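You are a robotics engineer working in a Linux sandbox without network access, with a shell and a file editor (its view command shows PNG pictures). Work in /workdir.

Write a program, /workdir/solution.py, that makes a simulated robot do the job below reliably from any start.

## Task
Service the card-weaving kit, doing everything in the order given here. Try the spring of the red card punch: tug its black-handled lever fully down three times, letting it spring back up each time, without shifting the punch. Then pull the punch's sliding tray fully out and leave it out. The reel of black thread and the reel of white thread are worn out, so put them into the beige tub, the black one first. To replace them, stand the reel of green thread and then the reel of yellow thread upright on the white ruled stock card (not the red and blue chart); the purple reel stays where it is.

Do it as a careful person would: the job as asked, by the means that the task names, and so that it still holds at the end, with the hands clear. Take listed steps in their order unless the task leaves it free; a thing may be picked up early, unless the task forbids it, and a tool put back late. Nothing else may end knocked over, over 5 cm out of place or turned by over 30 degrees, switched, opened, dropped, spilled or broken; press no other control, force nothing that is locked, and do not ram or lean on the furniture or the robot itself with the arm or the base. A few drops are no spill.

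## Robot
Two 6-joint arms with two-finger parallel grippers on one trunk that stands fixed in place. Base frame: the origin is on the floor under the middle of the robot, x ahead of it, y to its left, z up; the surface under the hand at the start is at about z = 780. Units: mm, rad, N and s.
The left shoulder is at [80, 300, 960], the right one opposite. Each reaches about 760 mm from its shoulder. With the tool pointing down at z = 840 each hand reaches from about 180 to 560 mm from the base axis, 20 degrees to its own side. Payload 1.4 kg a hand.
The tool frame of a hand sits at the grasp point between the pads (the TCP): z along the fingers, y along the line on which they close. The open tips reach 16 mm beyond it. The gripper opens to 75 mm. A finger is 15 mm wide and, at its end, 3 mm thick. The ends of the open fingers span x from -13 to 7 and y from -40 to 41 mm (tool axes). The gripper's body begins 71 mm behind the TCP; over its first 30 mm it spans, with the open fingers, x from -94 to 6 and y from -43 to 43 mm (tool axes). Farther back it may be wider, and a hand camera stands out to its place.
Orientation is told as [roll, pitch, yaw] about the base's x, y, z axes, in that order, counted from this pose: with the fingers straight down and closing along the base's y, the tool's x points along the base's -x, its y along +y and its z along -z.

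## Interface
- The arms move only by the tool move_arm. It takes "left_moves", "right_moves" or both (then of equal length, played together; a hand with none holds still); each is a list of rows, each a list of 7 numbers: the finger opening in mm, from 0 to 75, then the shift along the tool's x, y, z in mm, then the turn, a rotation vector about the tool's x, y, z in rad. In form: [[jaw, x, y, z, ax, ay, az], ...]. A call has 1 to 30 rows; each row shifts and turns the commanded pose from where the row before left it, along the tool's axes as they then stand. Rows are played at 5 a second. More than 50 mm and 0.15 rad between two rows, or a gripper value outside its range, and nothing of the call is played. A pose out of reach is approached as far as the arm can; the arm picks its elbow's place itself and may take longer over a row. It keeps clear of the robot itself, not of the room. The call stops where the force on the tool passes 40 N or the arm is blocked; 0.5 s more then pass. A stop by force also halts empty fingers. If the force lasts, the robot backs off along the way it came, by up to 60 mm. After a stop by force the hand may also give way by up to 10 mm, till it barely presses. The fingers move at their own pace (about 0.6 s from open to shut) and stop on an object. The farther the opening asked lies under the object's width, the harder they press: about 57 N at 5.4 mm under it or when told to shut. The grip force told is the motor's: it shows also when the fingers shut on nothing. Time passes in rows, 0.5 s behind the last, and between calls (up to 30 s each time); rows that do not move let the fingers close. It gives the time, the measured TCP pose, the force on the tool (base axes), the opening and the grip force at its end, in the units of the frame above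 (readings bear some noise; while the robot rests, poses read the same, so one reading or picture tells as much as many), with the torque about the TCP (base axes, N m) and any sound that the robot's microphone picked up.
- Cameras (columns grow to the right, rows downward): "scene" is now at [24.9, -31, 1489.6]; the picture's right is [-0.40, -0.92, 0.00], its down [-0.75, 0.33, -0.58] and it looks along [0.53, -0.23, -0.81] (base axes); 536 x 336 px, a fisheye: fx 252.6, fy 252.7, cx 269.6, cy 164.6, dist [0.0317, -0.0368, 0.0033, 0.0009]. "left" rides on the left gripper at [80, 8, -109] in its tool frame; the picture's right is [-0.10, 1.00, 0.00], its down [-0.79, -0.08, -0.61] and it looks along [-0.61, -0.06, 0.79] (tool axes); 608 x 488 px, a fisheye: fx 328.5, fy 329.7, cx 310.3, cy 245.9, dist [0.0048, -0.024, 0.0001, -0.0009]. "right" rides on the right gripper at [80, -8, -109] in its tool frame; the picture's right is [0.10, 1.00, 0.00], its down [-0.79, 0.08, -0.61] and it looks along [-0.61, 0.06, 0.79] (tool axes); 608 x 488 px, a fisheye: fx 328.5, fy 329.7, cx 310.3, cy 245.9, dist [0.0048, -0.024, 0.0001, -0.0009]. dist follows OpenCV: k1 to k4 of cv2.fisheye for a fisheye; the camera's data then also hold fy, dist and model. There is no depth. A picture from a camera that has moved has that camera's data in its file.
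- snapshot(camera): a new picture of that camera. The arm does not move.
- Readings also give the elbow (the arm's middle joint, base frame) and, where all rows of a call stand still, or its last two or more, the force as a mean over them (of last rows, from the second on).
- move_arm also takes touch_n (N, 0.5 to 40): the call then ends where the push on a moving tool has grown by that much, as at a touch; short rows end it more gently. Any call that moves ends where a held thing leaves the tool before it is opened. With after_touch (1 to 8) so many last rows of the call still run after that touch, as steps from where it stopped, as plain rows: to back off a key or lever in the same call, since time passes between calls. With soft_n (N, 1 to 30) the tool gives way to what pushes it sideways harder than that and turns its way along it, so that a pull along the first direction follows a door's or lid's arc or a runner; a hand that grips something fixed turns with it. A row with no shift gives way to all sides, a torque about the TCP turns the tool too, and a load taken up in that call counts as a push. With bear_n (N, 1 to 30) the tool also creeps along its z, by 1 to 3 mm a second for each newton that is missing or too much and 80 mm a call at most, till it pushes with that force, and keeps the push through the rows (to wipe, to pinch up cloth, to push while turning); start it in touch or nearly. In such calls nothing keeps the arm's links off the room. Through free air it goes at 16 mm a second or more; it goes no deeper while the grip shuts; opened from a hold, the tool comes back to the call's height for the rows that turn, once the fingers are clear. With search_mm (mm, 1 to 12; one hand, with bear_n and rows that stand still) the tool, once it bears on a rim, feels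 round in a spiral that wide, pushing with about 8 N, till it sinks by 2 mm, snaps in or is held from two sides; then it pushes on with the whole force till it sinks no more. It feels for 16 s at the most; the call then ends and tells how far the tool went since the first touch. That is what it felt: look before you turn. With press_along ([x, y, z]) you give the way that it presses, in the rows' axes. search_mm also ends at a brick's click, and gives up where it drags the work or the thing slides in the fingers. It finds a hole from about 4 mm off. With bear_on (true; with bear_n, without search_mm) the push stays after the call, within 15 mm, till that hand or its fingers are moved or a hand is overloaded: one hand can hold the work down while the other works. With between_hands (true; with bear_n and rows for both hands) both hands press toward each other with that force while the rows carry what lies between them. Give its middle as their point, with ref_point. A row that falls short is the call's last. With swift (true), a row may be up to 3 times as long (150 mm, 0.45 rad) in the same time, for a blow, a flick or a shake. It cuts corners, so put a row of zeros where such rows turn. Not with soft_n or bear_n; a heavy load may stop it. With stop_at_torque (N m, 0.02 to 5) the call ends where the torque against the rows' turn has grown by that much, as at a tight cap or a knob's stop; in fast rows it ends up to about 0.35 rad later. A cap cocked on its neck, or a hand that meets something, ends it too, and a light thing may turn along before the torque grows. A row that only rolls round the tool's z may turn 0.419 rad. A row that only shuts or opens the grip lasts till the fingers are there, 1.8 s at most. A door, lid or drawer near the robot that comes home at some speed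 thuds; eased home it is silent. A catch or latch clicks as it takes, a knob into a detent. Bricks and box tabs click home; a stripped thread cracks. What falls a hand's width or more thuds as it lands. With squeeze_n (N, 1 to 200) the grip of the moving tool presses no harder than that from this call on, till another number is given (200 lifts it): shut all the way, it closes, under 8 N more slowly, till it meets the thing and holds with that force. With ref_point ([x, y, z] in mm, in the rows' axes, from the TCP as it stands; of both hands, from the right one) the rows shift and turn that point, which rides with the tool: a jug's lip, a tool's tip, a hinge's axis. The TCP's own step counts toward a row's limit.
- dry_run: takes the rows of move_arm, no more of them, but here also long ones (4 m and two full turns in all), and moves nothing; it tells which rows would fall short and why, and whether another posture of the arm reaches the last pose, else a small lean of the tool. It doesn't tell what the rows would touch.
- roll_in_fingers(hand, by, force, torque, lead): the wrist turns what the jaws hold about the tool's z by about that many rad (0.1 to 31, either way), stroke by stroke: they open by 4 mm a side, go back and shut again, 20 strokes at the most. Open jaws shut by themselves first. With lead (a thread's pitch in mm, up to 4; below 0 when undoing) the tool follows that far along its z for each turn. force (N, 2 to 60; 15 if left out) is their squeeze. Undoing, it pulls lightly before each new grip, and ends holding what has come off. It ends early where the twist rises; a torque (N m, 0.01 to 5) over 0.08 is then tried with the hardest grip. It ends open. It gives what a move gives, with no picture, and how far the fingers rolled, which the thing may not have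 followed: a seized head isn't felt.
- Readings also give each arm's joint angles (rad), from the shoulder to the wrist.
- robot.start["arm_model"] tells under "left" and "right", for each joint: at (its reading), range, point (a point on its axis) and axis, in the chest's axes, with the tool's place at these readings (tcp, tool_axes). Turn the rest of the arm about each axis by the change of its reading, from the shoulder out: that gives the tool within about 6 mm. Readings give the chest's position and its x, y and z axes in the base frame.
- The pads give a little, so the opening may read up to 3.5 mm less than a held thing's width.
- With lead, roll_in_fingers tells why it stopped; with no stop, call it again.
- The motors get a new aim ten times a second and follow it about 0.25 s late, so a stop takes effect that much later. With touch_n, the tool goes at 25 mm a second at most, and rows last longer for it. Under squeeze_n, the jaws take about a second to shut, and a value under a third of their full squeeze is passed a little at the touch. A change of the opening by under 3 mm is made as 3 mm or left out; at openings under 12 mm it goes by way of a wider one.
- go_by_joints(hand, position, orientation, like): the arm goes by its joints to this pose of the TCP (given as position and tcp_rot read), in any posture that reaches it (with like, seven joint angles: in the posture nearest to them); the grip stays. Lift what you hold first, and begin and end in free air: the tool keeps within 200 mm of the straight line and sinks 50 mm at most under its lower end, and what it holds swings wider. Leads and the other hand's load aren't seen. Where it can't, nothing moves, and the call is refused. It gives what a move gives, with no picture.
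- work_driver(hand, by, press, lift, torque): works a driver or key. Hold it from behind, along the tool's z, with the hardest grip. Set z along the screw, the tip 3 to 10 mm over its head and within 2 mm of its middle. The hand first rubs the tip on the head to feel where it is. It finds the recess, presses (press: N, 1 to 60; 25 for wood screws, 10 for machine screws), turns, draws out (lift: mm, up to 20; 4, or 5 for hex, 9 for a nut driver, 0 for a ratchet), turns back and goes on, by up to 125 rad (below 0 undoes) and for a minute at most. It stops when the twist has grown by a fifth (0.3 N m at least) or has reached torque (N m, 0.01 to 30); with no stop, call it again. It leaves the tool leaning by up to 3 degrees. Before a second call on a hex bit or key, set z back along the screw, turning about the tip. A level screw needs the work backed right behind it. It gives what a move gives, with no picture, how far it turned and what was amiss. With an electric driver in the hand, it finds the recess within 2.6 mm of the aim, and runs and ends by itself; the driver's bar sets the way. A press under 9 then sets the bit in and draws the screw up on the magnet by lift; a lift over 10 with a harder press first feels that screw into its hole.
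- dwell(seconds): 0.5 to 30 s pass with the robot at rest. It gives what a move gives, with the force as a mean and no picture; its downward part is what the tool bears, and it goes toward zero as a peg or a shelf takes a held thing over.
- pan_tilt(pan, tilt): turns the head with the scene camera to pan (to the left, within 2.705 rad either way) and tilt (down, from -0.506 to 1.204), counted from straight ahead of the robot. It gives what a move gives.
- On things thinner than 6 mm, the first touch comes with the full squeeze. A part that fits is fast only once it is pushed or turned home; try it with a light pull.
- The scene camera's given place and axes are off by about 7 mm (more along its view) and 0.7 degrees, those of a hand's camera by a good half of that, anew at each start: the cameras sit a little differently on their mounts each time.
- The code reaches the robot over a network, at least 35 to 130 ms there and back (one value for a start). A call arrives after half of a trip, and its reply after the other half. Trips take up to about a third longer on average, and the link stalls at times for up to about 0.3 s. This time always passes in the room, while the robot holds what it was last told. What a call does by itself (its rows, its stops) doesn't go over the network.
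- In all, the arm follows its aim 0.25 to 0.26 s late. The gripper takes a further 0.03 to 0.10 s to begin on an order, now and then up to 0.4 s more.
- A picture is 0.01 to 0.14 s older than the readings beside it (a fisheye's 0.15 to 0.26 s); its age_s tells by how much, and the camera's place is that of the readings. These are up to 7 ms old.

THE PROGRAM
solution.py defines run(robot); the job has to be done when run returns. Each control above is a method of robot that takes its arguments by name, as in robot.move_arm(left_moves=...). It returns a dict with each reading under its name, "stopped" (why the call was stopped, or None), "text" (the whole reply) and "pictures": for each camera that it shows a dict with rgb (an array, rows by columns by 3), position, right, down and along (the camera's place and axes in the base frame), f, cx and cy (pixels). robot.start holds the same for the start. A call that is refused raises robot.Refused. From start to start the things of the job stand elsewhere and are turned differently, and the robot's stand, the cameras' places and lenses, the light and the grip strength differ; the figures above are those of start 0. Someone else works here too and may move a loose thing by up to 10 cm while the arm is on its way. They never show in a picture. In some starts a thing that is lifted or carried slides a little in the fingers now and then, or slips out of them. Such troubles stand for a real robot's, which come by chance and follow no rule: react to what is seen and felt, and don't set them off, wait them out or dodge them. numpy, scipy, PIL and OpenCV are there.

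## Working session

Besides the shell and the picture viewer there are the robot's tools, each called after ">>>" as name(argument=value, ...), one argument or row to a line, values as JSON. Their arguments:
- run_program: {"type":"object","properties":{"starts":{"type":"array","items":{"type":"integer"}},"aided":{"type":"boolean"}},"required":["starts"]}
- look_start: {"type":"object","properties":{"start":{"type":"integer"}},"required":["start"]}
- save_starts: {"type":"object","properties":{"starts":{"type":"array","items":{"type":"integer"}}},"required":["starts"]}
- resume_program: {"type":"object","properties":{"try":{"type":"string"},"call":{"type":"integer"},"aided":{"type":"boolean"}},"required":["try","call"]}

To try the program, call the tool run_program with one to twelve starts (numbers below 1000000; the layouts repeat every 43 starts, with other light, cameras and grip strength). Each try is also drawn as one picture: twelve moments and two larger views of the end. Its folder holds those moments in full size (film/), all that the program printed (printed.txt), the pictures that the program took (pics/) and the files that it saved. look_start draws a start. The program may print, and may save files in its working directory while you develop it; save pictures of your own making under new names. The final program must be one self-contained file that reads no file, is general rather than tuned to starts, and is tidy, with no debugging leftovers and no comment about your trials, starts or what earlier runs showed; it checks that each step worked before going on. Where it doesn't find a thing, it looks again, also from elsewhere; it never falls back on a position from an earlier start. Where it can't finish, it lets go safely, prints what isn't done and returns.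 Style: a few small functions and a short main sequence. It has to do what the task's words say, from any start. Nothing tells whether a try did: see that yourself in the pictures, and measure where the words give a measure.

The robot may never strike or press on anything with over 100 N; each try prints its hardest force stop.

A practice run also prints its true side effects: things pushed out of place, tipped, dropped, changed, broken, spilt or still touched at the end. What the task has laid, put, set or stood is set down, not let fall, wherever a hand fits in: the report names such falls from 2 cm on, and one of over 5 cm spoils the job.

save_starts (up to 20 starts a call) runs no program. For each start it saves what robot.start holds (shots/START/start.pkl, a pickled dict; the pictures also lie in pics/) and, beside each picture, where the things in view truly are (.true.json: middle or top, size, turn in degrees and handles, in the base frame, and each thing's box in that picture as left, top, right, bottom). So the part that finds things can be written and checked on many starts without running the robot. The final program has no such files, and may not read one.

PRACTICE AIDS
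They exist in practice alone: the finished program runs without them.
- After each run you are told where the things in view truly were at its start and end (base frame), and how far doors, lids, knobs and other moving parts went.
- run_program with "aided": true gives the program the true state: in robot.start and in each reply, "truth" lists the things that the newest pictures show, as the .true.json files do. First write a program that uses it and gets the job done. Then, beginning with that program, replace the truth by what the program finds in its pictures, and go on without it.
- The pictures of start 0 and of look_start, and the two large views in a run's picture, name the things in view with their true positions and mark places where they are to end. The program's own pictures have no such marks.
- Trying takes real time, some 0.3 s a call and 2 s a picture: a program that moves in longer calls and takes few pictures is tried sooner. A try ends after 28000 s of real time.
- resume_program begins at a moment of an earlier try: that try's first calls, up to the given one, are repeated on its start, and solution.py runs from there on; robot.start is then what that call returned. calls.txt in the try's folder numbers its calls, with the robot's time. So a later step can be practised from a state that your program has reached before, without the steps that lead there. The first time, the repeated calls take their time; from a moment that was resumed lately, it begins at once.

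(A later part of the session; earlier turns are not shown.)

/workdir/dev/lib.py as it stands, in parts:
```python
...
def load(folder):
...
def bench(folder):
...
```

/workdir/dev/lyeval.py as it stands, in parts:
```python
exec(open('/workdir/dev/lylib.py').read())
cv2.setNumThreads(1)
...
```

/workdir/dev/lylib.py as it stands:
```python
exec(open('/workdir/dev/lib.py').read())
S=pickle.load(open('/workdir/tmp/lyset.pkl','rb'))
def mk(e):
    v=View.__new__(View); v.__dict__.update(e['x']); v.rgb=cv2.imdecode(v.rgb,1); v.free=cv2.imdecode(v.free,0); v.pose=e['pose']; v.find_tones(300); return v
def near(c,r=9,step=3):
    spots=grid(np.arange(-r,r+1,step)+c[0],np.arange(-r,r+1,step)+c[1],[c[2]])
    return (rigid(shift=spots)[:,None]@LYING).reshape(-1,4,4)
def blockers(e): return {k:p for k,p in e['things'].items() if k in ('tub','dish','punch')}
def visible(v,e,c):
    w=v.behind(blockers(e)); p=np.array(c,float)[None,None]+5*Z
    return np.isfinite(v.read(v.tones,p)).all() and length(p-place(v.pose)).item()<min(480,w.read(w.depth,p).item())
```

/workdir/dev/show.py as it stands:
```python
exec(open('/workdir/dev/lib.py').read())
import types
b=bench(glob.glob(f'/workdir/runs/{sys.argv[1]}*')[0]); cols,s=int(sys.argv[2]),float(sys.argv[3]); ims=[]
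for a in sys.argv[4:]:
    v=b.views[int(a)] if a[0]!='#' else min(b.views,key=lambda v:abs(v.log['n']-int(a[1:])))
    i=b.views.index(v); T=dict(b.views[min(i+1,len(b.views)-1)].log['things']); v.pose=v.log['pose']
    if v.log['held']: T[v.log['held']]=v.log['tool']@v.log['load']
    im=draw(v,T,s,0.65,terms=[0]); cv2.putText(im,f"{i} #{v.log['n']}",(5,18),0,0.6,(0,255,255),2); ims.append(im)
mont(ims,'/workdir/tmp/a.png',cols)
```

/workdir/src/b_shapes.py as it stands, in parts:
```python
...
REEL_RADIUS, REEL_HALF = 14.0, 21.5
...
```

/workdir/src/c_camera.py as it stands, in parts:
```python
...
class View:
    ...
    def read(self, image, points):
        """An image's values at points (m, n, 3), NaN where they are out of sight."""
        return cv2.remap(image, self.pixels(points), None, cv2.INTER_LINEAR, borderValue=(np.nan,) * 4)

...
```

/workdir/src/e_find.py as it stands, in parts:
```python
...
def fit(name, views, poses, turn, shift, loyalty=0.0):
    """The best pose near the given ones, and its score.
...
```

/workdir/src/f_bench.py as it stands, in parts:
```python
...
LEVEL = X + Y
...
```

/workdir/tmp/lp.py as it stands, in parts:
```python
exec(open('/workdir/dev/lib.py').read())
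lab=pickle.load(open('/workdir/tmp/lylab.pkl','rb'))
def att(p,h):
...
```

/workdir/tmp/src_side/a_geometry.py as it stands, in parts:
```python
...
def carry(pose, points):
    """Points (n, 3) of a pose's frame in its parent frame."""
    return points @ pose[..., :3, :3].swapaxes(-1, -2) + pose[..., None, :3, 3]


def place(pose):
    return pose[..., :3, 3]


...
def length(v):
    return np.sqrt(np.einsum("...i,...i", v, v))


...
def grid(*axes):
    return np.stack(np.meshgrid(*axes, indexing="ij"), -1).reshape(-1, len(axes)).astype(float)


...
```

```bash
cd /workdir && f() { grep "plan_p\|pick>\|recover>\|lying\|put>\|STOP\|DROP" | grep -v "picture\|n4[0-9][0-9][0-9][0-9]\|withdraw" | sed 's/move_reel>//; s/>_drop//' | cut -c1-185; }; awk '/DROP yellow/{p=1} p' runs/052_start65/log.txt | f > tmp/o.txt; wc -l tmp/o.txt; grep -n "plan_\|grip\|STOP" tmp/o.txt | grep -v "approach>grip"; grep -B14 STOP tmp/o.txt
```

```text
188 tmp/o.txt
6:#368 684s recover>let_go>grip r n5 [469.6  -5.2 878.6] y-8 t19 l-42 F[-1.6 -2.  -0.4] w45.5 g0.1
9:   plan_pick ['yellow', 'card'] right [478.5 -11.7 854.5] y95 t-35 l0 .. [483.7 -11.8 802.5] y96 t-35 l0 .. [483.7 -11.8 802.5] y96 t-35 l0 0.5s
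21:#393 728s recover>grip r n5 [476.8 -18.9 798.6] y92 t-35 l1 F[-4.5 -5.   3.7] w61.6 g0.1 MOVED pasteboard stock card [-20. -26.   0.]
25:   plan_pick ['yellow', 'card'] right [469.6 -33.2 854.2] y107 t-40 l0 .. [474.8 -33.5 802.2] y107 t-40 l0 .. [474.8 -33.5 802.2] y107 t-40 l0 0.5s
36:#416 772s pick>grip r n5 [476.3 -31.3 801.6] y110 t-40 l-1 F[-0.6 -0.6  2.4] w25.9 g16.3
40:   plan_put ['card'] right [445.2 -35.  856.4] y-5 t50 l-2 .. [454.9 -32.7 804.4] y-4 t50 l-2 .. [454.9 -32.7 804.4] y-4 t50 l-2 0.1s
51:#434 806s put>set_down>let_go>grip r n5 [457.7 -29.6 796.2] y-5 t51 l-2 F[-1.8 -0.9  1.6] w45.8 g0.1
55:#438 814s put>set_down>grip r n5 [445.7 -37.6 853.1] y-5 t50 l-2 F[ 2.1 -0.3 -1.9] w74.9 g0.1
72:#509 948s recover>grip l n5 [577.1 350.5 956.7] y-6 t25 l0 F[-7.1 -0.5 -3.2] w61.6 g0.0
93:   plan_pick ['yellow', 'card'] left [460.3 -12.4 854.2] y118 t-40 l0 .. [465.5 -12.5 802.2] y118 t-40 l0 .. [465.5 -12.5 802.2] y118 t-40 l0 0.5s
123:   plan_pick ['yellow', 'card'] right [443.4 -39.7 850.9] y16 t45 l0 .. [448.6 -40.2 798.9] y16 t45 l0 .. [448.6 -40.2 798.9] y16 t45 l0 0.4s
132:#629 1200s pick>grip r n5 [445.3 -41.  796.2] y13 t45 l0 F[-0.1 -1.2  1.3] w0.0 g33.9
133:#631 1204s recover>grip r n5 [445.7 -40.8 796.5] y13 t45 l0 F[-1.6 -0.3  0.4] w16.1 g0.1
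158:   plan_pick ['yellow', 'card'] left [454.9   1.9 850.9] y-43 t45 l0 .. [460.1   1.9 798.9] y-43 t45 l0 .. [460.1   1.9 798.9] y-43 t45 l0 0.5s
169:#716 1381s pick>grip l n5 [459.7   2.6 796.6] y-43 t45 l-0 F[ 0.4 -0.3  1.6] w23.1 g16.4 MOVED pasteboard stock card [3. 0. 0.]
173:   plan_put ['card'] left [464.1 -26.7 861.3] y109 t-45 l1 .. [471.  -22.  809.3] y108 t-45 l1 .. [471.  -22.  809.3] y108 t-45 l1 0.1s
187:#735 1418s put>set_down>let_go>grip l n5 [475.4 -21.2 810.4] y107 t-45 l1 F[-8.7  2.1  0.9] w40.9 g0.2 STOP stopped in row 1 (left hand): the force on the tool passed its limit at 40 N 
188:#737 1422s recover>grip l n5 [473.1 -23.4 811.7] y107 t-45 l1 F[-1.7 -0.7  0.6] w57.0 g0.0
   plan_put ['card'] left [464.1 -26.7 861.3] y109 t-45 l1 .. [471.  -22.  809.3] y108 t-45 l1 .. [471.  -22.  809.3] y108 t-45 l1 0.1s
#722 1396s put>approach>travel l n30 [446.4 -24.8 886.4] y87 t-36 l-25 F[-10.1   2.1  -0.1] w23.1 g16.1 in hand [-17.    8.8  -2.3] tilt 99/28 foot 845
#723 1398s put>approach>travel l n9 [462.3 -28.  862.6] y109 t-44 l1 F[-6.7  1.1  0.7] w23.1 g16.2 in hand [-22.8   6.1  -4.2] tilt 92/1 foot 825
#724 1400s put>approach>steer l n5 [464.  -26.8 862.7] y109 t-44 l1 F[-6.6  1.7  0.6] w23.1 g15.7 in hand [-23.6   5.5  -3.5] tilt 91/0 foot 825
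   fit lying green v1 n50700 [483.3 -48.2 794. ] yaw135 up0.00 s0.54 moved [-15.7  20.2  -7.5] 0.2s
   fit lying green v1 n1 [483.5 -50.2 800.3] yaw-92 up-0.29 s0.55 moved [-15.6  18.3  -1.2] 0.0s
#727 1405s put>set_down>follow>steer l n6 [469.2 -24.8 842.8] y109 t-45 l2 F[-6.4  0.5  0.5] w23.1 g16.2 in hand [-23.9   4.2  -3.7] tilt 91/1 foot 805
#728 1406s put>set_down>follow>steer l n6 [471.3 -24.  827.8] y108 t-45 l2 F[-4.   0.5  0.7] w23.1 g16.7 in hand [-23.9   4.8  -3.9] tilt 91/0 foot 789
#729 1408s put>set_down>follow>steer l n6 [474.8 -23.9 815.5] y108 t-45 l1 F[-5.4  1.4  3. ] w23.1 g16.2 MOVED pasteboard stock card [ 2. -1.  0.] in hand [-23.1   4.6  -5. ] tilt 91/1 
#730 1410s put>set_down>follow>steer l n5 [475.4 -23.9 815. ] y108 t-46 l1 F[-0.9 -0.2  3.2] w23.1 g16.2 in hand [-21.9   4.7  -4.8] tilt 90/1 foot 779
#731 1412s put>set_down>follow>steer l n5 [475.1 -24.2 815. ] y108 t-46 l1 F[-5.6  1.3  4.5] w23.1 g16.1 in hand [-22.2   4.6  -5.2] tilt 89/1 foot 779
#732 1413s put>set_down>follow>steer l n5 [474.9 -23.8 814.4] y108 t-46 l1 F[-1.8  1.1  4.9] w23.1 g16.1 in hand [-21.6   4.3  -5.3] tilt 90/1 foot 779
#733 1415s put>set_down>follow>steer l n5 [474.7 -24.  813.7] y108 t-45 l1 F[-0.3  1.4  5.6] w23.1 g16.0 in hand [-21.2   4.1  -5.9] tilt 90/1 foot 779
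#734 1417s put>set_down>follow>steer l n5 [474.5 -24.9 813.2] y108 t-45 l1 F[ 5.5 -0.4  7.6] w22.8 g17.1 in hand [-21.5   4.4  -6.8] tilt 90/1 foot 779
#735 1418s put>set_down>let_go>grip l n5 [475.4 -21.2 810.4] y107 t-45 l1 F[-8.7  2.1  0.9] w40.9 g0.2 STOP stopped in row 1 (left hand): the force on the tool passed its limit at 40 N 
```

```bash
cd /workdir && sed -n '7,21p;41,57p' tmp/o.txt | cut -c1-170; grep -n "fit" runs/052_start65/log.txt | awk -F: '$1>0' | grep -v "n1 " | tail -42 | cut -c1-130 | head -30
```

```text
   fit lying yellow v1 n1 [489.3 -19.  796.9] yaw-89 up-0.24 s0.83 moved [ 11.5 -11.   -4.6] 0.0s
   fit lying yellow v1 n1 [486.  -14.5 794. ] yaw127 up0.00 s0.72 moved [-2.1  0.1  0. ] 0.0s
   plan_pick ['yellow', 'card'] right [478.5 -11.7 854.5] y95 t-35 l0 .. [483.7 -11.8 802.5] y96 t-35 l0 .. [483.7 -11.8 802.5] y96 t-35 l0 0.5s
#380 705s pick>approach>travel r n18 [479.4 -12.5 859.2] y95 t-35 l-1 F[ -7.9 -12.1  -0.2] w45.5 g0.0
#381 707s pick>approach>grip r n5 [479.6 -12.2 858.9] y95 t-35 l-1 F[-4.4 -7.  -0.4] w45.5 g0.1
#382 709s pick>approach>steer r n5 [478.7 -11.6 853.9] y95 t-35 l-0 F[1.4 1.  1. ] w45.5 g0.0
   fit lying yellow v1 n1 [485.1 -14.9 794. ] yaw121 up0.00 s0.81 moved [-0.9 -0.3  0. ] 0.0s
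#385 713s pick>follow>steer r n7 [463.5 -24.8 846.7] y91 t-36 l3 F[-2.4 -3.1  1.6] w45.5 g0.0
#386 715s pick>follow>steer r n6 [463.2 -22.  833.3] y90 t-36 l2 F[-4.3 -7.4  0. ] w45.5 g0.1
#387 716s pick>follow>steer r n5 [454.8 -31.4 825.3] y90 t-37 l6 F[ 4.1  6.7 -2.2] w45.5 g0.0 MOVED pasteboard stock card [9. 4. 0.]
#388 718s pick>follow>steer r n6 [459.2 -26.2 835.5] y90 t-36 l4 F[-1.5 -3.6 -0.5] w45.5 g0.1
#389 720s pick>follow>steer r n8 [487.  -10.1 818.5] y92 t-36 l-4 F[-0.1 -1.1  2.2] w45.5 g0.7
#390 722s pick>follow>steer r n6 [486.4  -8.  818. ] y92 t-35 l-4 F[1.7 2.8 5.7] w45.8 g1.3
#391 724s pick>follow>steer r n6 [486.1  -8.1 815.4] y92 t-35 l-3 F[-3.4 -2.9  7.9] w45.8 g1.3 MOVED pasteboard stock card [-1. -3.  0.]
#393 728s recover>grip r n5 [476.8 -18.9 798.6] y92 t-35 l1 F[-4.5 -5.   3.7] w61.6 g0.1 MOVED pasteboard stock card [-20. -26.   0.]
#422 787s put>approach>travel r n30 [453.9 -37.5 874.6] y-0 t49 l-10 F[ 2.4  2.7 -0.6] w25.9 g16.2 in hand [-1.3  8.4 -0. ] tilt 177/8 foot 849
#423 788s put>approach>travel r n3 [446.8 -33.4 864.6] y-5 t51 l-2 F[2.9 3.2 0.5] w25.9 g17.0 in hand [-1.6  5.2  1.2] tilt 175/0 foot 840
#424 790s put>approach>steer r n5 [445.6 -33.7 858.2] y-5 t50 l-2 F[0.4 0.3 2.9] w25.9 g16.8 in hand [-1.8  4.6  0.8] tilt 175/0 foot 833
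#427 794s put>set_down>follow>steer r n6 [448.6 -35.6 838. ] y-5 t50 l-2 F[-0.9  0.5  1.8] w25.9 g16.4 in hand [-2.3  5.4  0.9] tilt 175/0 foot 813
#428 796s put>set_down>follow>steer r n6 [450.7 -35.1 820.5] y-5 t50 l-2 F[-1.2 -0.6  2.7] w25.9 g17.4 in hand [-2.4  5.   0.3] tilt 175/0 foot 796
#429 798s put>set_down>follow>steer r n6 [454.2 -32.9 805.4] y-5 t50 l-2 F[-3.9 -1.6  2.6] w26.2 g16.8 in hand [-1.4  5.   0.5] tilt 175/0 foot 780
#430 799s put>set_down>steer r n5 [455.9 -31.6 804.8] y-5 t51 l-2 F[-1.7 -2.5  3.1] w26.2 g17.1 MOVED pasteboard stock card [3. 2. 0.] in hand [-2.2  5.5  0.6] tilt 175/1
#431 801s put>set_down>steer r n5 [457.6 -30.2 805. ] y-5 t51 l-2 F[-3.  -1.6  3.9] w26.2 g16.8 MOVED pasteboard stock card [2. 1. 0.] in hand [-2.   5.   0.9] tilt 175/1
#432 802s put>set_down>steer r n5 [459.1 -29.  804.3] y-5 t52 l-2 F[-2.7 -2.3  3.9] w26.2 g17.4 MOVED pasteboard stock card [2. 1. 0.] in hand [-2.1  5.1  0.1] tilt 175/2
#433 804s put>set_down>steer r n5 [460.1 -28.2 804.5] y-5 t52 l-2 F[-3.5 -2.   4.7] w25.9 g16.0 in hand [-1.6  4.4 -0.1] tilt 175/2 foot 780
#434 806s put>set_down>let_go>grip r n5 [457.7 -29.6 796.2] y-5 t51 l-2 F[-1.8 -0.9  1.6] w45.8 g0.1
#435 808s put>set_down>steer r n7 [450.5 -37.3 809.9] y-5 t49 l-3 F[ 1.1  2.4 -2.6] w45.8 g0.1
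#436 810s put>set_down>steer r n7 [450.  -35.6 841.2] y-5 t50 l-2 F[ 2.   1.9 -2.1] w45.8 g0.0
#437 812s put>set_down>steer r n6 [445.3 -37.4 853. ] y-5 t49 l-3 F[ 1.7  0.4 -2.3] w45.8 g0.1
#438 814s put>set_down>grip r n5 [445.7 -37.6 853.1] y-5 t50 l-2 F[ 2.1 -0.3 -1.9] w74.9 g0.1
   fit lying yellow v1 n1 [450.9 -31.4 793.1] yaw-100 up-0.58 s0.61 moved [-16.   -6.9  -8.7] 0.0s
   fit lying yellow v1 n1 [449.8 -22.4 792.9] yaw-159 up-0.68 s0.54 moved [-23.4  -2.2  -8.9] 0.0s
925:   fit yellow v3 n4114 [447.7 -21.5 801.5] yaw0 up1.00 s0.00 moved [-17.8 -11.8   7.5] 0.1s
926:   fit lying yellow v3 n49368 [454.2 -35.4 794. ] yaw56 up0.00 s0.47 moved [-11.2 -25.6   0. ] 0.4s
935:   fit yellow v4 n35180 [ 687.5 -130.   801.5] yaw0 up1.00 s0.00 moved [ 222.  -120.2    7.5] 0.3s
936:   fit lying yellow v4 n422160 [458.9 -24.7 794. ] yaw2 up0.00 s0.47 moved [ -6.5 -14.9   0. ] 1.6s
944:   fit yellow v4 n36484 [451.8 -33.5 801.5] yaw0 up1.00 s0.00 moved [-13.6 -23.7   7.5] 0.4s
945:   fit lying yellow v4 n437808 [453.6 -34.  794. ] yaw52 up0.00 s0.61 moved [-11.9 -24.3   0. ] 1.7s
953:   fit yellow v4 n39325 [451.7 -34.  801.5] yaw0 up1.00 s0.00 moved [-13.7 -24.3   7.5] 0.3s
954:   fit lying yellow v4 n471900 [453.6 -34.2 794. ] yaw51 up0.00 s0.65 moved [-11.9 -24.5   0. ] 1.6s
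991:   fit yellow v1 n4179 [447.  -21.6 801.5] yaw0 up1.00 s0.00 moved [-7.5 13.   7.5] 0.0s
992:   fit lying yellow v1 n50148 [450.1 -32.  794. ] yaw46 up0.00 s0.52 moved [-4.3  2.6  0. ] 0.2s
1000:   fit yellow v1 n4179 [ 459.6 -125.4  801.5] yaw0 up1.00 s0.40 moved [  5.1 -90.7   7.5] 0.0s
1001:   fit lying yellow v1 n50148 [456.  -33.2 794. ] yaw61 up0.00 s0.57 moved [1.6 1.4 0. ] 0.2s
1003:   fit yellow v2 n4179 [472.2 -32.3 801.5] yaw0 up1.00 s0.00 moved [17.7  2.3  7.5] 0.1s
1004:   fit lying yellow v2 n50148 [455.8 -33.1 794. ] yaw61 up0.00 s0.56 moved [1.3 1.5 0. ] 0.3s
1013:   fit yellow v1 n4179 [470.5 -32.6 801.5] yaw0 up1.00 s0.00 moved [16.1  2.   7.5] 0.0s
1014:   fit lying yellow v1 n50148 [447.1 -21.6 794. ] yaw15 up0.00 s0.56 moved [-7.4 13.   0. ] 0.2s
1016:   fit yellow v3 n4179 [471.8 -32.4 801.5] yaw0 up1.00 s0.00 moved [17.3  2.2  7.5] 0.1s
1017:   fit lying yellow v3 n50148 [447.7 -21.9 794. ] yaw12 up0.00 s0.51 moved [-6.8 12.8  0. ] 0.4s
1026:   fit yellow v4 n35760 [474.4 -29.9 801.5] yaw0 up1.00 s0.00 moved [19.9  4.7  7.5] 0.4s
1027:   fit lying yellow v4 n429120 [447.  -21.7 794. ] yaw15 up0.00 s0.52 moved [-7.4 12.9  0. ] 1.6s
1035:   fit yellow v4 n36194 [ 726.3 -119.6  801.5] yaw0 up1.00 s0.00 moved [271.9 -85.    7.5] 0.4s
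1036:   fit lying yellow v4 n434328 [455.1 -31.2 794. ] yaw56 up0.00 s0.59 moved [0.7 3.4 0. ] 1.6s
1044:   fit yellow v4 n39309 [448.7 -23.1 801.5] yaw0 up1.00 s0.00 moved [-5.7 11.5  7.5] 0.3s
1045:   fit lying yellow v4 n471708 [456.2 -34.5 794. ] yaw61 up0.00 s0.59 moved [1.7 0.1 0. ] 1.7s
1053:   fit yellow v4 n37703 [ 729.9 -263.7  801.5] yaw0 up1.00 s0.00 moved [ 275.5 -229.1    7.5] 0.4s
1054:   fit lying yellow v4 n452436 [456.5 -20.8 794. ] yaw47 up0.00 s0.54 moved [ 2.  13.8  0. ] 1.6s
1062:   fit yellow v4 n38619 [ 711.9 -273.7  801.5] yaw0 up1.00 s0.00 moved [ 257.4 -239.1    7.5] 0.2s
1063:   fit lying yellow v4 n463428 [ 334.7 -387.8  794. ] yaw125 up0.00 s0.38 moved [-119.7 -353.2    0. ] 1.6s
1071:   fit yellow v4 n36207 [ 508.  -288.   801.5] yaw0 up1.00 s0.25 moved [  53.5 -253.4    7.5] 0.2s
1072:   fit lying yellow v4 n434484 [ 437.6 -420.8  794. ] yaw82 up0.00 s0.42 moved [ -16.9 -386.2    0. ] 1.6s
```

```bash
cd /workdir && python3 - <<'E'
import pickle
for s in (53,57,59,65):
    d=pickle.load(open(f'/workdir/runs/052_start{s}/bench.pkl','rb')); T=d['truths']
    for n in sorted(T)[-40::39]+([440,460,500] if s==65 else []):
        n=min(T,key=lambda k:abs(k-n))
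        print(s,n,[(t['centre'],t.get('tilt')) for t in T[n] if t['name']=='thread spool'])
E
python3 dev/show.py 052_start65 3 0.8 '#441' '#444' '#447'
```

```text
53 463 [([667.0, -323.0, 798.0], 90), ([623.0, -351.0, 805.0], 180), ([510.0, -169.0, 802.0], 0), ([460.0, -222.0, 802.0], 0), ([530.0, -470.0, 801.0], 0)]
53 510 [([667.0, -323.0, 798.0], 90), ([623.0, -351.0, 805.0], 180), ([510.0, -169.0, 802.0], 0), ([469.0, -212.0, 802.0], 0), ([530.0, -470.0, 801.0], 0)]
57 424 [([608.0, -311.0, 798.0], 90), ([625.0, -340.0, 805.0], 0), ([455.0, -61.0, 802.0], 0), ([441.0, -156.0, 794.0], 91), ([480.0, -470.0, 801.0], 0)]
57 471 [([608.0, -311.0, 798.0], 90), ([625.0, -340.0, 805.0], 0), ([455.0, -61.0, 802.0], 0), ([438.0, -159.0, 794.0], 91), ([480.0, -470.0, 801.0], 0)]
59 528 [([580.0, -331.0, 798.0], 90), ([558.0, -298.0, 798.0], 90), ([482.0, -149.0, 802.0], 0), ([531.0, -198.0, 794.0], 91), ([530.0, -420.0, 801.0], 0)]
59 573 [([580.0, -331.0, 798.0], 90), ([558.0, -298.0, 798.0], 90), ([485.0, -148.0, 802.0], 0), ([532.0, -201.0, 794.0], 91), ([530.0, -420.0, 801.0], 0)]
65 697 [([660.0, -244.0, 798.0], 90), ([704.0, -230.0, 806.0], 0), ([503.0, -70.0, 802.0], 0), ([470.0, -19.0, 802.0], 180), ([530.0, -370.0, 801.0], 0)]
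65 743 [([660.0, -244.0, 798.0], 90), ([704.0, -230.0, 806.0], 0), ([507.0, -72.0, 802.0], 0), ([484.0, -22.0, 795.0], 90), ([530.0, -370.0, 801.0], 0)]
65 439 [([660.0, -244.0, 798.0], 90), ([704.0, -230.0, 806.0], 0), ([503.0, -70.0, 802.0], 0), ([469.0, -23.0, 802.0], 180), ([530.0, -370.0, 801.0], 0)]
65 459 [([660.0, -244.0, 798.0], 90), ([704.0, -230.0, 806.0], 0), ([503.0, -70.0, 802.0], 0), ([469.0, -23.0, 802.0], 180), ([530.0, -370.0, 801.0], 0)]
65 499 [([660.0, -244.0, 798.0], 90), ([704.0, -230.0, 806.0], 0), ([503.0, -70.0, 802.0], 0), ([469.0, -23.0, 802.0], 180), ([530.0, -370.0, 801.0], 0)]
```

View /workdir/tmp/a.png

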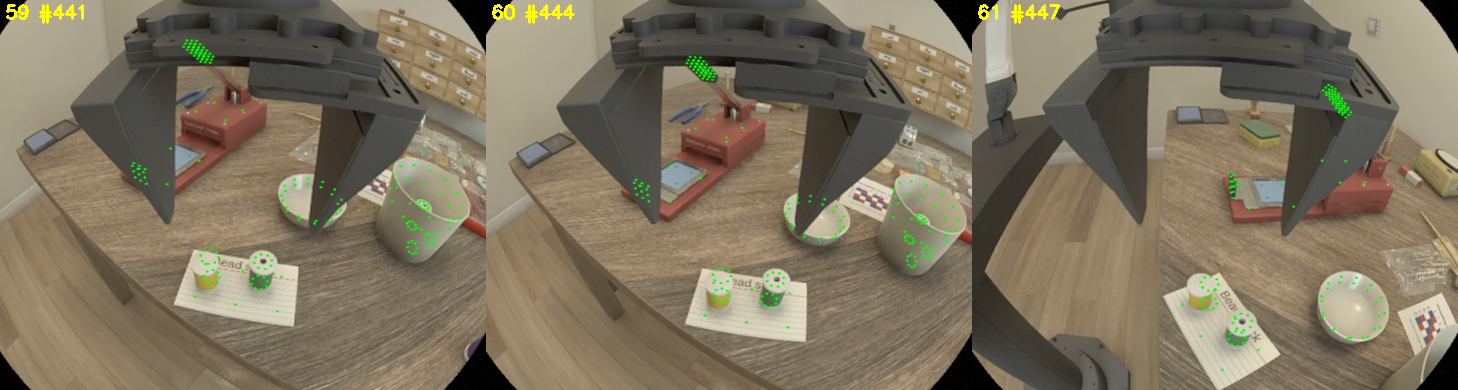

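```bash
cd /workdir && cat > solution.py <<'E'
def run(robot):
    robot.dwell(seconds=1)
E
```

```text
(no output)
```

>>> resume_program(
  try="052_start65",
  call=440,
  aided=true,
)

```text
start 65: the program ran to its end; ended at 819 s after 1 calls; force stops 0; side effects: reel yellow tipped; picture: runs/053_start65/film.png
truly, at the start (base frame, mm): card punch lever middle [717.0, 160.0, 932.0], turned to -0.0 degrees (shut 0.0, open 36.0); card punch tray middle [709.0, 160.0, 801.0], slid to 0.0 (shut 0.0, open 120.0); thread spool middle [640.0, -54.0, 805.0], turned -90.0 degrees; waste tub middle [682.0, -217.0, 828.0], turned -167.0 degrees; thread spool middle [640.0, -86.0, 805.0], turned -90.0 degrees; thread spool middle [467.0, 177.0, 801.0], turned 117.0 degrees; pasteboard stock card middle [488.0, -29.0, 780.0], turned -78.0 degrees; thread spool middle [481.0, -268.0, 801.0], turned -30.0 degrees; thread spool middle [530.0, -370.0, 801.0], turned -90.0 degrees; sponge middle [650.0, 400.0, 796.0]; ink pad middle [520.0, 550.0, 788.0], turned -90.0 degrees; bead dish middle [640.0, -70.0, 796.0], turned -90.0 degrees; card punch middle [680.0, 160.0, 827.0], turned -90.0 degrees; rubber stamp middle [680.0, 570.0, 819.0], turned -90.0 degrees; card punch ram middle [779.0, 160.0, 839.0], slid to -0.0 (shut 0.0, open 10.0); threading chart middle [783.0, -180.0, 780.0], its own corners [[727.0, -90.0, 780.0], [721.0, -265.0, 780.0], [839.0, -270.0, 780.0], [845.0, -94.0, 780.0]], 100% lying open
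truly, at the end (base frame, mm): card punch lever middle [717.0, 160.0, 932.0], turned to -0.0 degrees (shut 0.0, open 36.0); card punch tray middle [589.0, 160.0, 801.0], slid to 120.0 (shut 0.0, open 120.0); thread spool middle [660.0, -244.0, 798.0], turned 48.0 degrees; waste tub middle [680.0, -221.0, 828.0], turned -169.0 degrees; thread spool middle [704.0, -230.0, 806.0], turned -169.0 degrees; thread spool middle [503.0, -70.0, 802.0], turned -11.0 degrees; pasteboard stock card middle [487.0, -54.0, 780.0], turned -67.0 degrees; thread spool middle [469.0, -23.0, 802.0], turned 5.0 degrees; bead dish middle [640.0, -70.0, 796.0], turned -90.0 degrees; ink pad middle [520.0, 550.0, 788.0], turned -90.0 degrees; blue card blank middle [610.0, 160.0, 800.0], turned -90.0 degrees; thread spool middle [530.0, -370.0, 801.0], turned -90.0 degrees; threading chart middle [783.0, -180.0, 780.0], its own corners [[727.0, -90.0, 780.0], [721.0, -265.0, 780.0], [838.0, -270.0, 780.0], [845.0, -94.0, 780.0]], 100% lying open; card punch middle [680.0, 160.0, 827.0], turned -90.0 degrees; sponge middle [650.0, 400.0, 796.0]; lace bobbin bag middle [829.0, -33.0, 789.0], turned -90.0 degrees
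truly, parts that move: card punch lever turns from 0 (shut) to 36 (open) degrees: -0 at the start, -0 to 29.4 on the way, -0 at the end; card punch tray slides from 0 (shut) to 120 (open) mm: 0 at the start, 0 to 120 on the way, 120 at the end; card punch ram slides from 0 (shut) to 10 (open) mm: -0 at the start, -0 to 8 on the way, -0 at the end; bead box lid turns from 0 (shut) to 170 (open) degrees: -0 at the start, -0 to -0 on the way, -0 at the end
```

```bash
cd /workdir && for r in 048_start43 048_start45 048_start49 047_start46; do grep -B6 -A1 "set_down>let_go" runs/$r/log.txt | tail -17 | grep -v "^--\|fit\|view" | sed 's/move_reel>put>set_down>//' | cut -c1-150 | awk 'NR>8'; echo; done
```

```text
#352 615s follow>steer r n6 [ 471.5 -262.7  852.5] y-5 t15 l0 F[-0.3  0.7  2.3] w26.0 g16.7 in hand [-0.9 -0.3 -0.2] tilt 0/0 foot 820
#353 617s follow>steer r n6 [ 471.4 -264.5  829.2] y-5 t15 l1 F[-0.5  0.4  0.7] w26.0 g16.5 in hand [ 0.  -0.5  0.2] tilt 0/0 foot 797
#354 618s follow>steer r n6 [ 473.9 -264.6  812.7] y-5 t14 l0 F[-1.7  0.1  2.1] w26.0 g16.2 in hand [-0.6 -0.4 -0.1] tilt 1/0 foot 781
#355 620s steer r n5 [ 474.5 -264.6  812.8] y-5 t14 l0 F[-3.4  0.8  4.5] w26.0 g16.8 in hand [-0.  -0.5 -0.2] tilt 1/0 foot 781
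#356 622s steer r n5 [ 474.  -264.6  812.3] y-5 t14 l0 F[-1.8  1.2  6.5] w26.0 g17.0 in hand [-0.6 -0.4 -0.5] tilt 1/0 foot 781
#357 623s let_go>grip r n5 [ 476.2 -264.7  806.9] y-5 t15 l0 F[0.4 0.2 2.1] w45.9 g0.0
#358 625s steer r n6 [ 470.5 -265.   818. ] y-5 t14 l0 F[4.9 0.3 0.1] w45.9 g0.1

#342 599s follow>steer r n6 [ 490.8 -122.8  844.4] y-2 t15 l-0 F[-2.6 -1.1  0.7] w25.9 g16.2 in hand [-0.7  1.   1. ] tilt 0/0 foot 813
#343 601s follow>steer r n6 [ 495.4 -122.9  828.9] y-1 t15 l0 F[ 0.  -0.9  1.6] w25.9 g16.3 in hand [-0.7  3.1  1.5] tilt 0/0 foot 798
#344 602s follow>steer r n6 [ 496.4 -123.3  811.7] y-1 t15 l-0 F[-1.3  0.5  2. ] w25.9 g15.8 in hand [-1.5  2.2  1.5] tilt 0/0 foot 781
#345 604s follow>steer r n5 [ 498.  -123.2  812. ] y-1 t15 l0 F[-3.3 -0.7  2.4] w25.9 g15.6 in hand [-0.5  1.3  1.6] tilt 1/0 foot 781
#346 606s steer r n5 [ 497.7 -123.3  811.1] y-1 t14 l0 F[-4.4 -0.6  4.7] w25.9 g16.2 in hand [-1.4  2.2  0.8] tilt 1/0 foot 781
#347 607s steer r n5 [ 498.1 -123.1  811.1] y-1 t15 l0 F[-3.  -0.8  5.5] w25.9 g16.2 in hand [-0.9  2.2  0.8] tilt 1/0 foot 781
#348 609s let_go>grip r n5 [ 500.2 -122.2  808.1] y-1 t15 l1 F[-0.9  1.1  3.7] w45.9 g0.0
#349 611s steer r n6 [ 491.2 -126.7  807.5] y-1 t13 l0 F[ 4.7  1.9 -0.8] w45.9 g0.1

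#353 601s follow>steer r n6 [505.3 -47.2 812.4] y1 t10 l0 F[-7.  -4.4  1.5] w25.9 g16.0 in hand [-1.4 -0.9 -0.2] tilt 0/1 foot 781
#354 602s follow>steer r n5 [507.4 -46.9 812.9] y1 t10 l0 F[-7.  -3.3  1.1] w25.9 g16.8 in hand [-1.1 -1.1  0.4] tilt 0/0 foot 781
#355 604s follow>steer r n5 [508.  -47.  813.3] y1 t10 l1 F[-2.3  0.2  1.8] w25.9 g16.3 in hand [-0.4 -0.8  0.6] tilt 0/0 foot 781
#356 606s steer r n5 [508.2 -46.9 812.8] y1 t10 l1 F[4.4 3.4 4.2] w25.9 g15.9 in hand [-0.3 -0.8  0.1] tilt 0/0 foot 781
#357 607s steer r n5 [508.5 -46.5 812.8] y1 t10 l1 F[2.5 2.4 5.1] w25.9 g16.6 in hand [ 0.2 -1.   0. ] tilt 0/0 foot 781
#358 609s steer r n5 [508.5 -46.5 812.8] y1 t10 l1 F[4.6 3.9 5.9] w25.9 g16.4 in hand [ 0.2 -1.   0. ] tilt 0/0 foot 781
#359 610s let_go>grip r n5 [511.  -45.7 804. ] y1 t11 l1 F[-0.6  1.   1.8] w46.1 g0.0
#360 612s steer r n7 [501.6 -52.7 813.9] y1 t8 l1 F[ 3.4  2.9 -1.5] w46.1 g0.2

#341 678s follow>steer r n6 [ 399.1 -101.8  854.9] y-0 t21 l-0 F[-0.1 -0.6  2. ] w26.3 g18.2 in hand [-0.6 -0.2  0.9] tilt 1/1 foot 822
#342 680s follow>steer r n5 [ 397.5 -102.   846.9] y-1 t20 l0 F[-0.2  0.6  1.1] w26.3 g17.6 in hand [-0.6  0.2  0.8] tilt 0/0 foot 814
#343 682s follow>steer r n6 [ 398.6 -101.2  831.1] y-1 t20 l0 F[0.  0.  1.4] w26.3 g17.2 in hand [-0.2 -0.4  0.8] tilt 0/0 foot 799
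#344 684s follow>steer r n6 [ 403.4 -101.3  813.1] y-1 t20 l0 F[-0.4 -0.1  2. ] w26.3 g17.3 in hand [-0.2 -0.4  0.9] tilt 0/0 foot 781
#345 686s steer r n5 [ 403.4 -101.3  813.1] y-1 t20 l0 F[-2.3 -0.8  4. ] w26.3 g17.7 in hand [-0.2 -0.4  0.9] tilt 0/0 foot 781
#346 688s steer r n5 [ 403.4 -101.3  813.1] y-1 t20 l0 F[-2.3 -0.2  6.5] w26.3 g17.6 in hand [-0.2 -0.4  0.9] tilt 0/0 foot 781
#347 690s let_go>grip r n5 [ 404.6 -101.9  809.7] y-1 t20 l0 F[-1.8  0.   2.3] w46.1 g0.0
#348 692s steer r n6 [ 397.  -105.2  812.7] y-1 t18 l0 F[ 0.4  1.2 -1.7] w46.1 g0.2
```

```bash
cd /workdir && cat > dev/lyhole.py <<'E'
exec(open('/workdir/dev/lylib.py').read())
lab=pickle.load(open('/workdir/tmp/lylab.pkl','rb'))
for k,(n,pose) in lab.items():
    if k[1][2]>796: continue
    out={1:[],-1:[]}
    for e in S:
        if e['run']==k[0] and any(length(np.subtract(t['centre'],k[1]))<3 for t in e['reels']) and length(place(e['pose'])-k[1])<340:
            v=mk(e)
            if not visible(v,e,k[1]): continue
            p,s=fit('lying '+n,[v],pose[None],0.03*Z,3*LEVEL)
            eye=carry(np.linalg.inv(p),place(v.pose)[None])[0]; c=eye[2]/length(eye)
            if s<0.55 or abs(c)<0.35: continue
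            f=v.read(v.tones,carry(p,grid(np.arange(-5,6),np.arange(-5,6),[REEL_HALF*np.sign(c)]))[None])[0,:,0]
            out[np.sign(c)].append(f"{np.median(f)-f.min():.2f}({abs(c):.1f})")
    print(k[0][4:],n,' '.join(out[1]),' | ',' '.join(out[-1]))
E
python3 dev/lyhole.py
```

```text
start53 green   |  0.26(0.5) 0.31(0.5) 0.81(0.6)
start53 green   |  
start53 yellow   |  0.28(0.5) 0.24(0.4) 0.37(0.5) 0.70(0.5) 0.36(0.4) 0.67(0.5) 0.28(0.5)
start57 green   |  0.25(0.4) 0.54(0.5)
start58 black   |  
start59 yellow   |  0.51(0.5) 0.54(0.5) 0.17(0.5)
start60 white 0.09(0.7)  |  
start60 green 0.58(0.4) 0.43(0.4) 0.30(0.4)  |  0.14(0.4)
start60 white 0.14(0.5) 0.12(0.6) 0.11(0.4) nan(0.5)  |  
start61 white   |  0.85(0.5) 0.46(0.5) 0.52(0.5) 0.54(0.5) 0.54(0.6) 0.51(0.5) 0.22(0.4) 0.85(0.6) 0.73(0.5) 0.67(0.5)
start61 black 0.60(0.5) 0.39(0.5) 1.20(0.5) 0.64(0.4) 0.66(0.6) 0.44(0.5) 0.36(0.4)  |  
start61 green   |  
start61 green 0.45(0.5) 0.42(0.5) 0.22(0.4) 0.74(0.5) 0.40(0.5)  |  
start61 yellow 0.18(0.5) 0.14(0.6) 0.09(0.4)  |  
start62 white 0.82(0.7) 1.08(0.6) 0.28(0.4) 0.20(0.4) 0.70(0.4) 0.25(0.4) 0.09(0.4) 1.21(0.6)  |  0.08(0.7)
start62 black 0.11(0.5)  |  0.26(0.5) 0.23(0.4) 0.55(0.6) 0.13(0.5) 0.26(0.6)
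start62 green 0.64(0.4) 1.22(0.5) 0.40(0.4)  |  0.10(0.8) 0.03(0.4) 0.04(0.5) 0.10(0.8) 0.07(0.6) nan(0.5)
start62 yellow   |  0.22(0.5) 0.14(0.4) 0.47(0.5) 0.40(0.4) 0.61(0.5)
start63 white   |  0.45(0.7) 0.23(0.5) 0.17(0.4) 0.50(0.4) 0.35(0.4) 0.26(0.4) 0.47(0.6) nan(0.4)
start63 black   |  
start63 green 0.56(0.5) 0.30(0.4) 0.40(0.4) 0.38(0.4) 0.25(0.4) nan(0.6)  |  
start63 yellow   |  0.49(0.6) 0.14(0.7) 0.28(0.7) 0.22(0.6) 0.49(0.7) 0.19(0.6)
start64 white   |  0.15(0.5) 0.16(0.5)
start64 white 0.11(0.6) 0.18(0.7) nan(0.5)  |  1.17(0.9) 0.45(0.5) 1.64(0.6) 1.14(0.4) 0.96(0.7) nan(0.5)
start64 green 0.33(0.5) 0.48(0.5) 0.53(0.5) 0.17(0.4) 0.57(0.4)  |  
start64 yellow   |  0.21(0.5) 0.62(0.5) 0.34(0.5) 1.01(0.5) 0.24(0.4)
```

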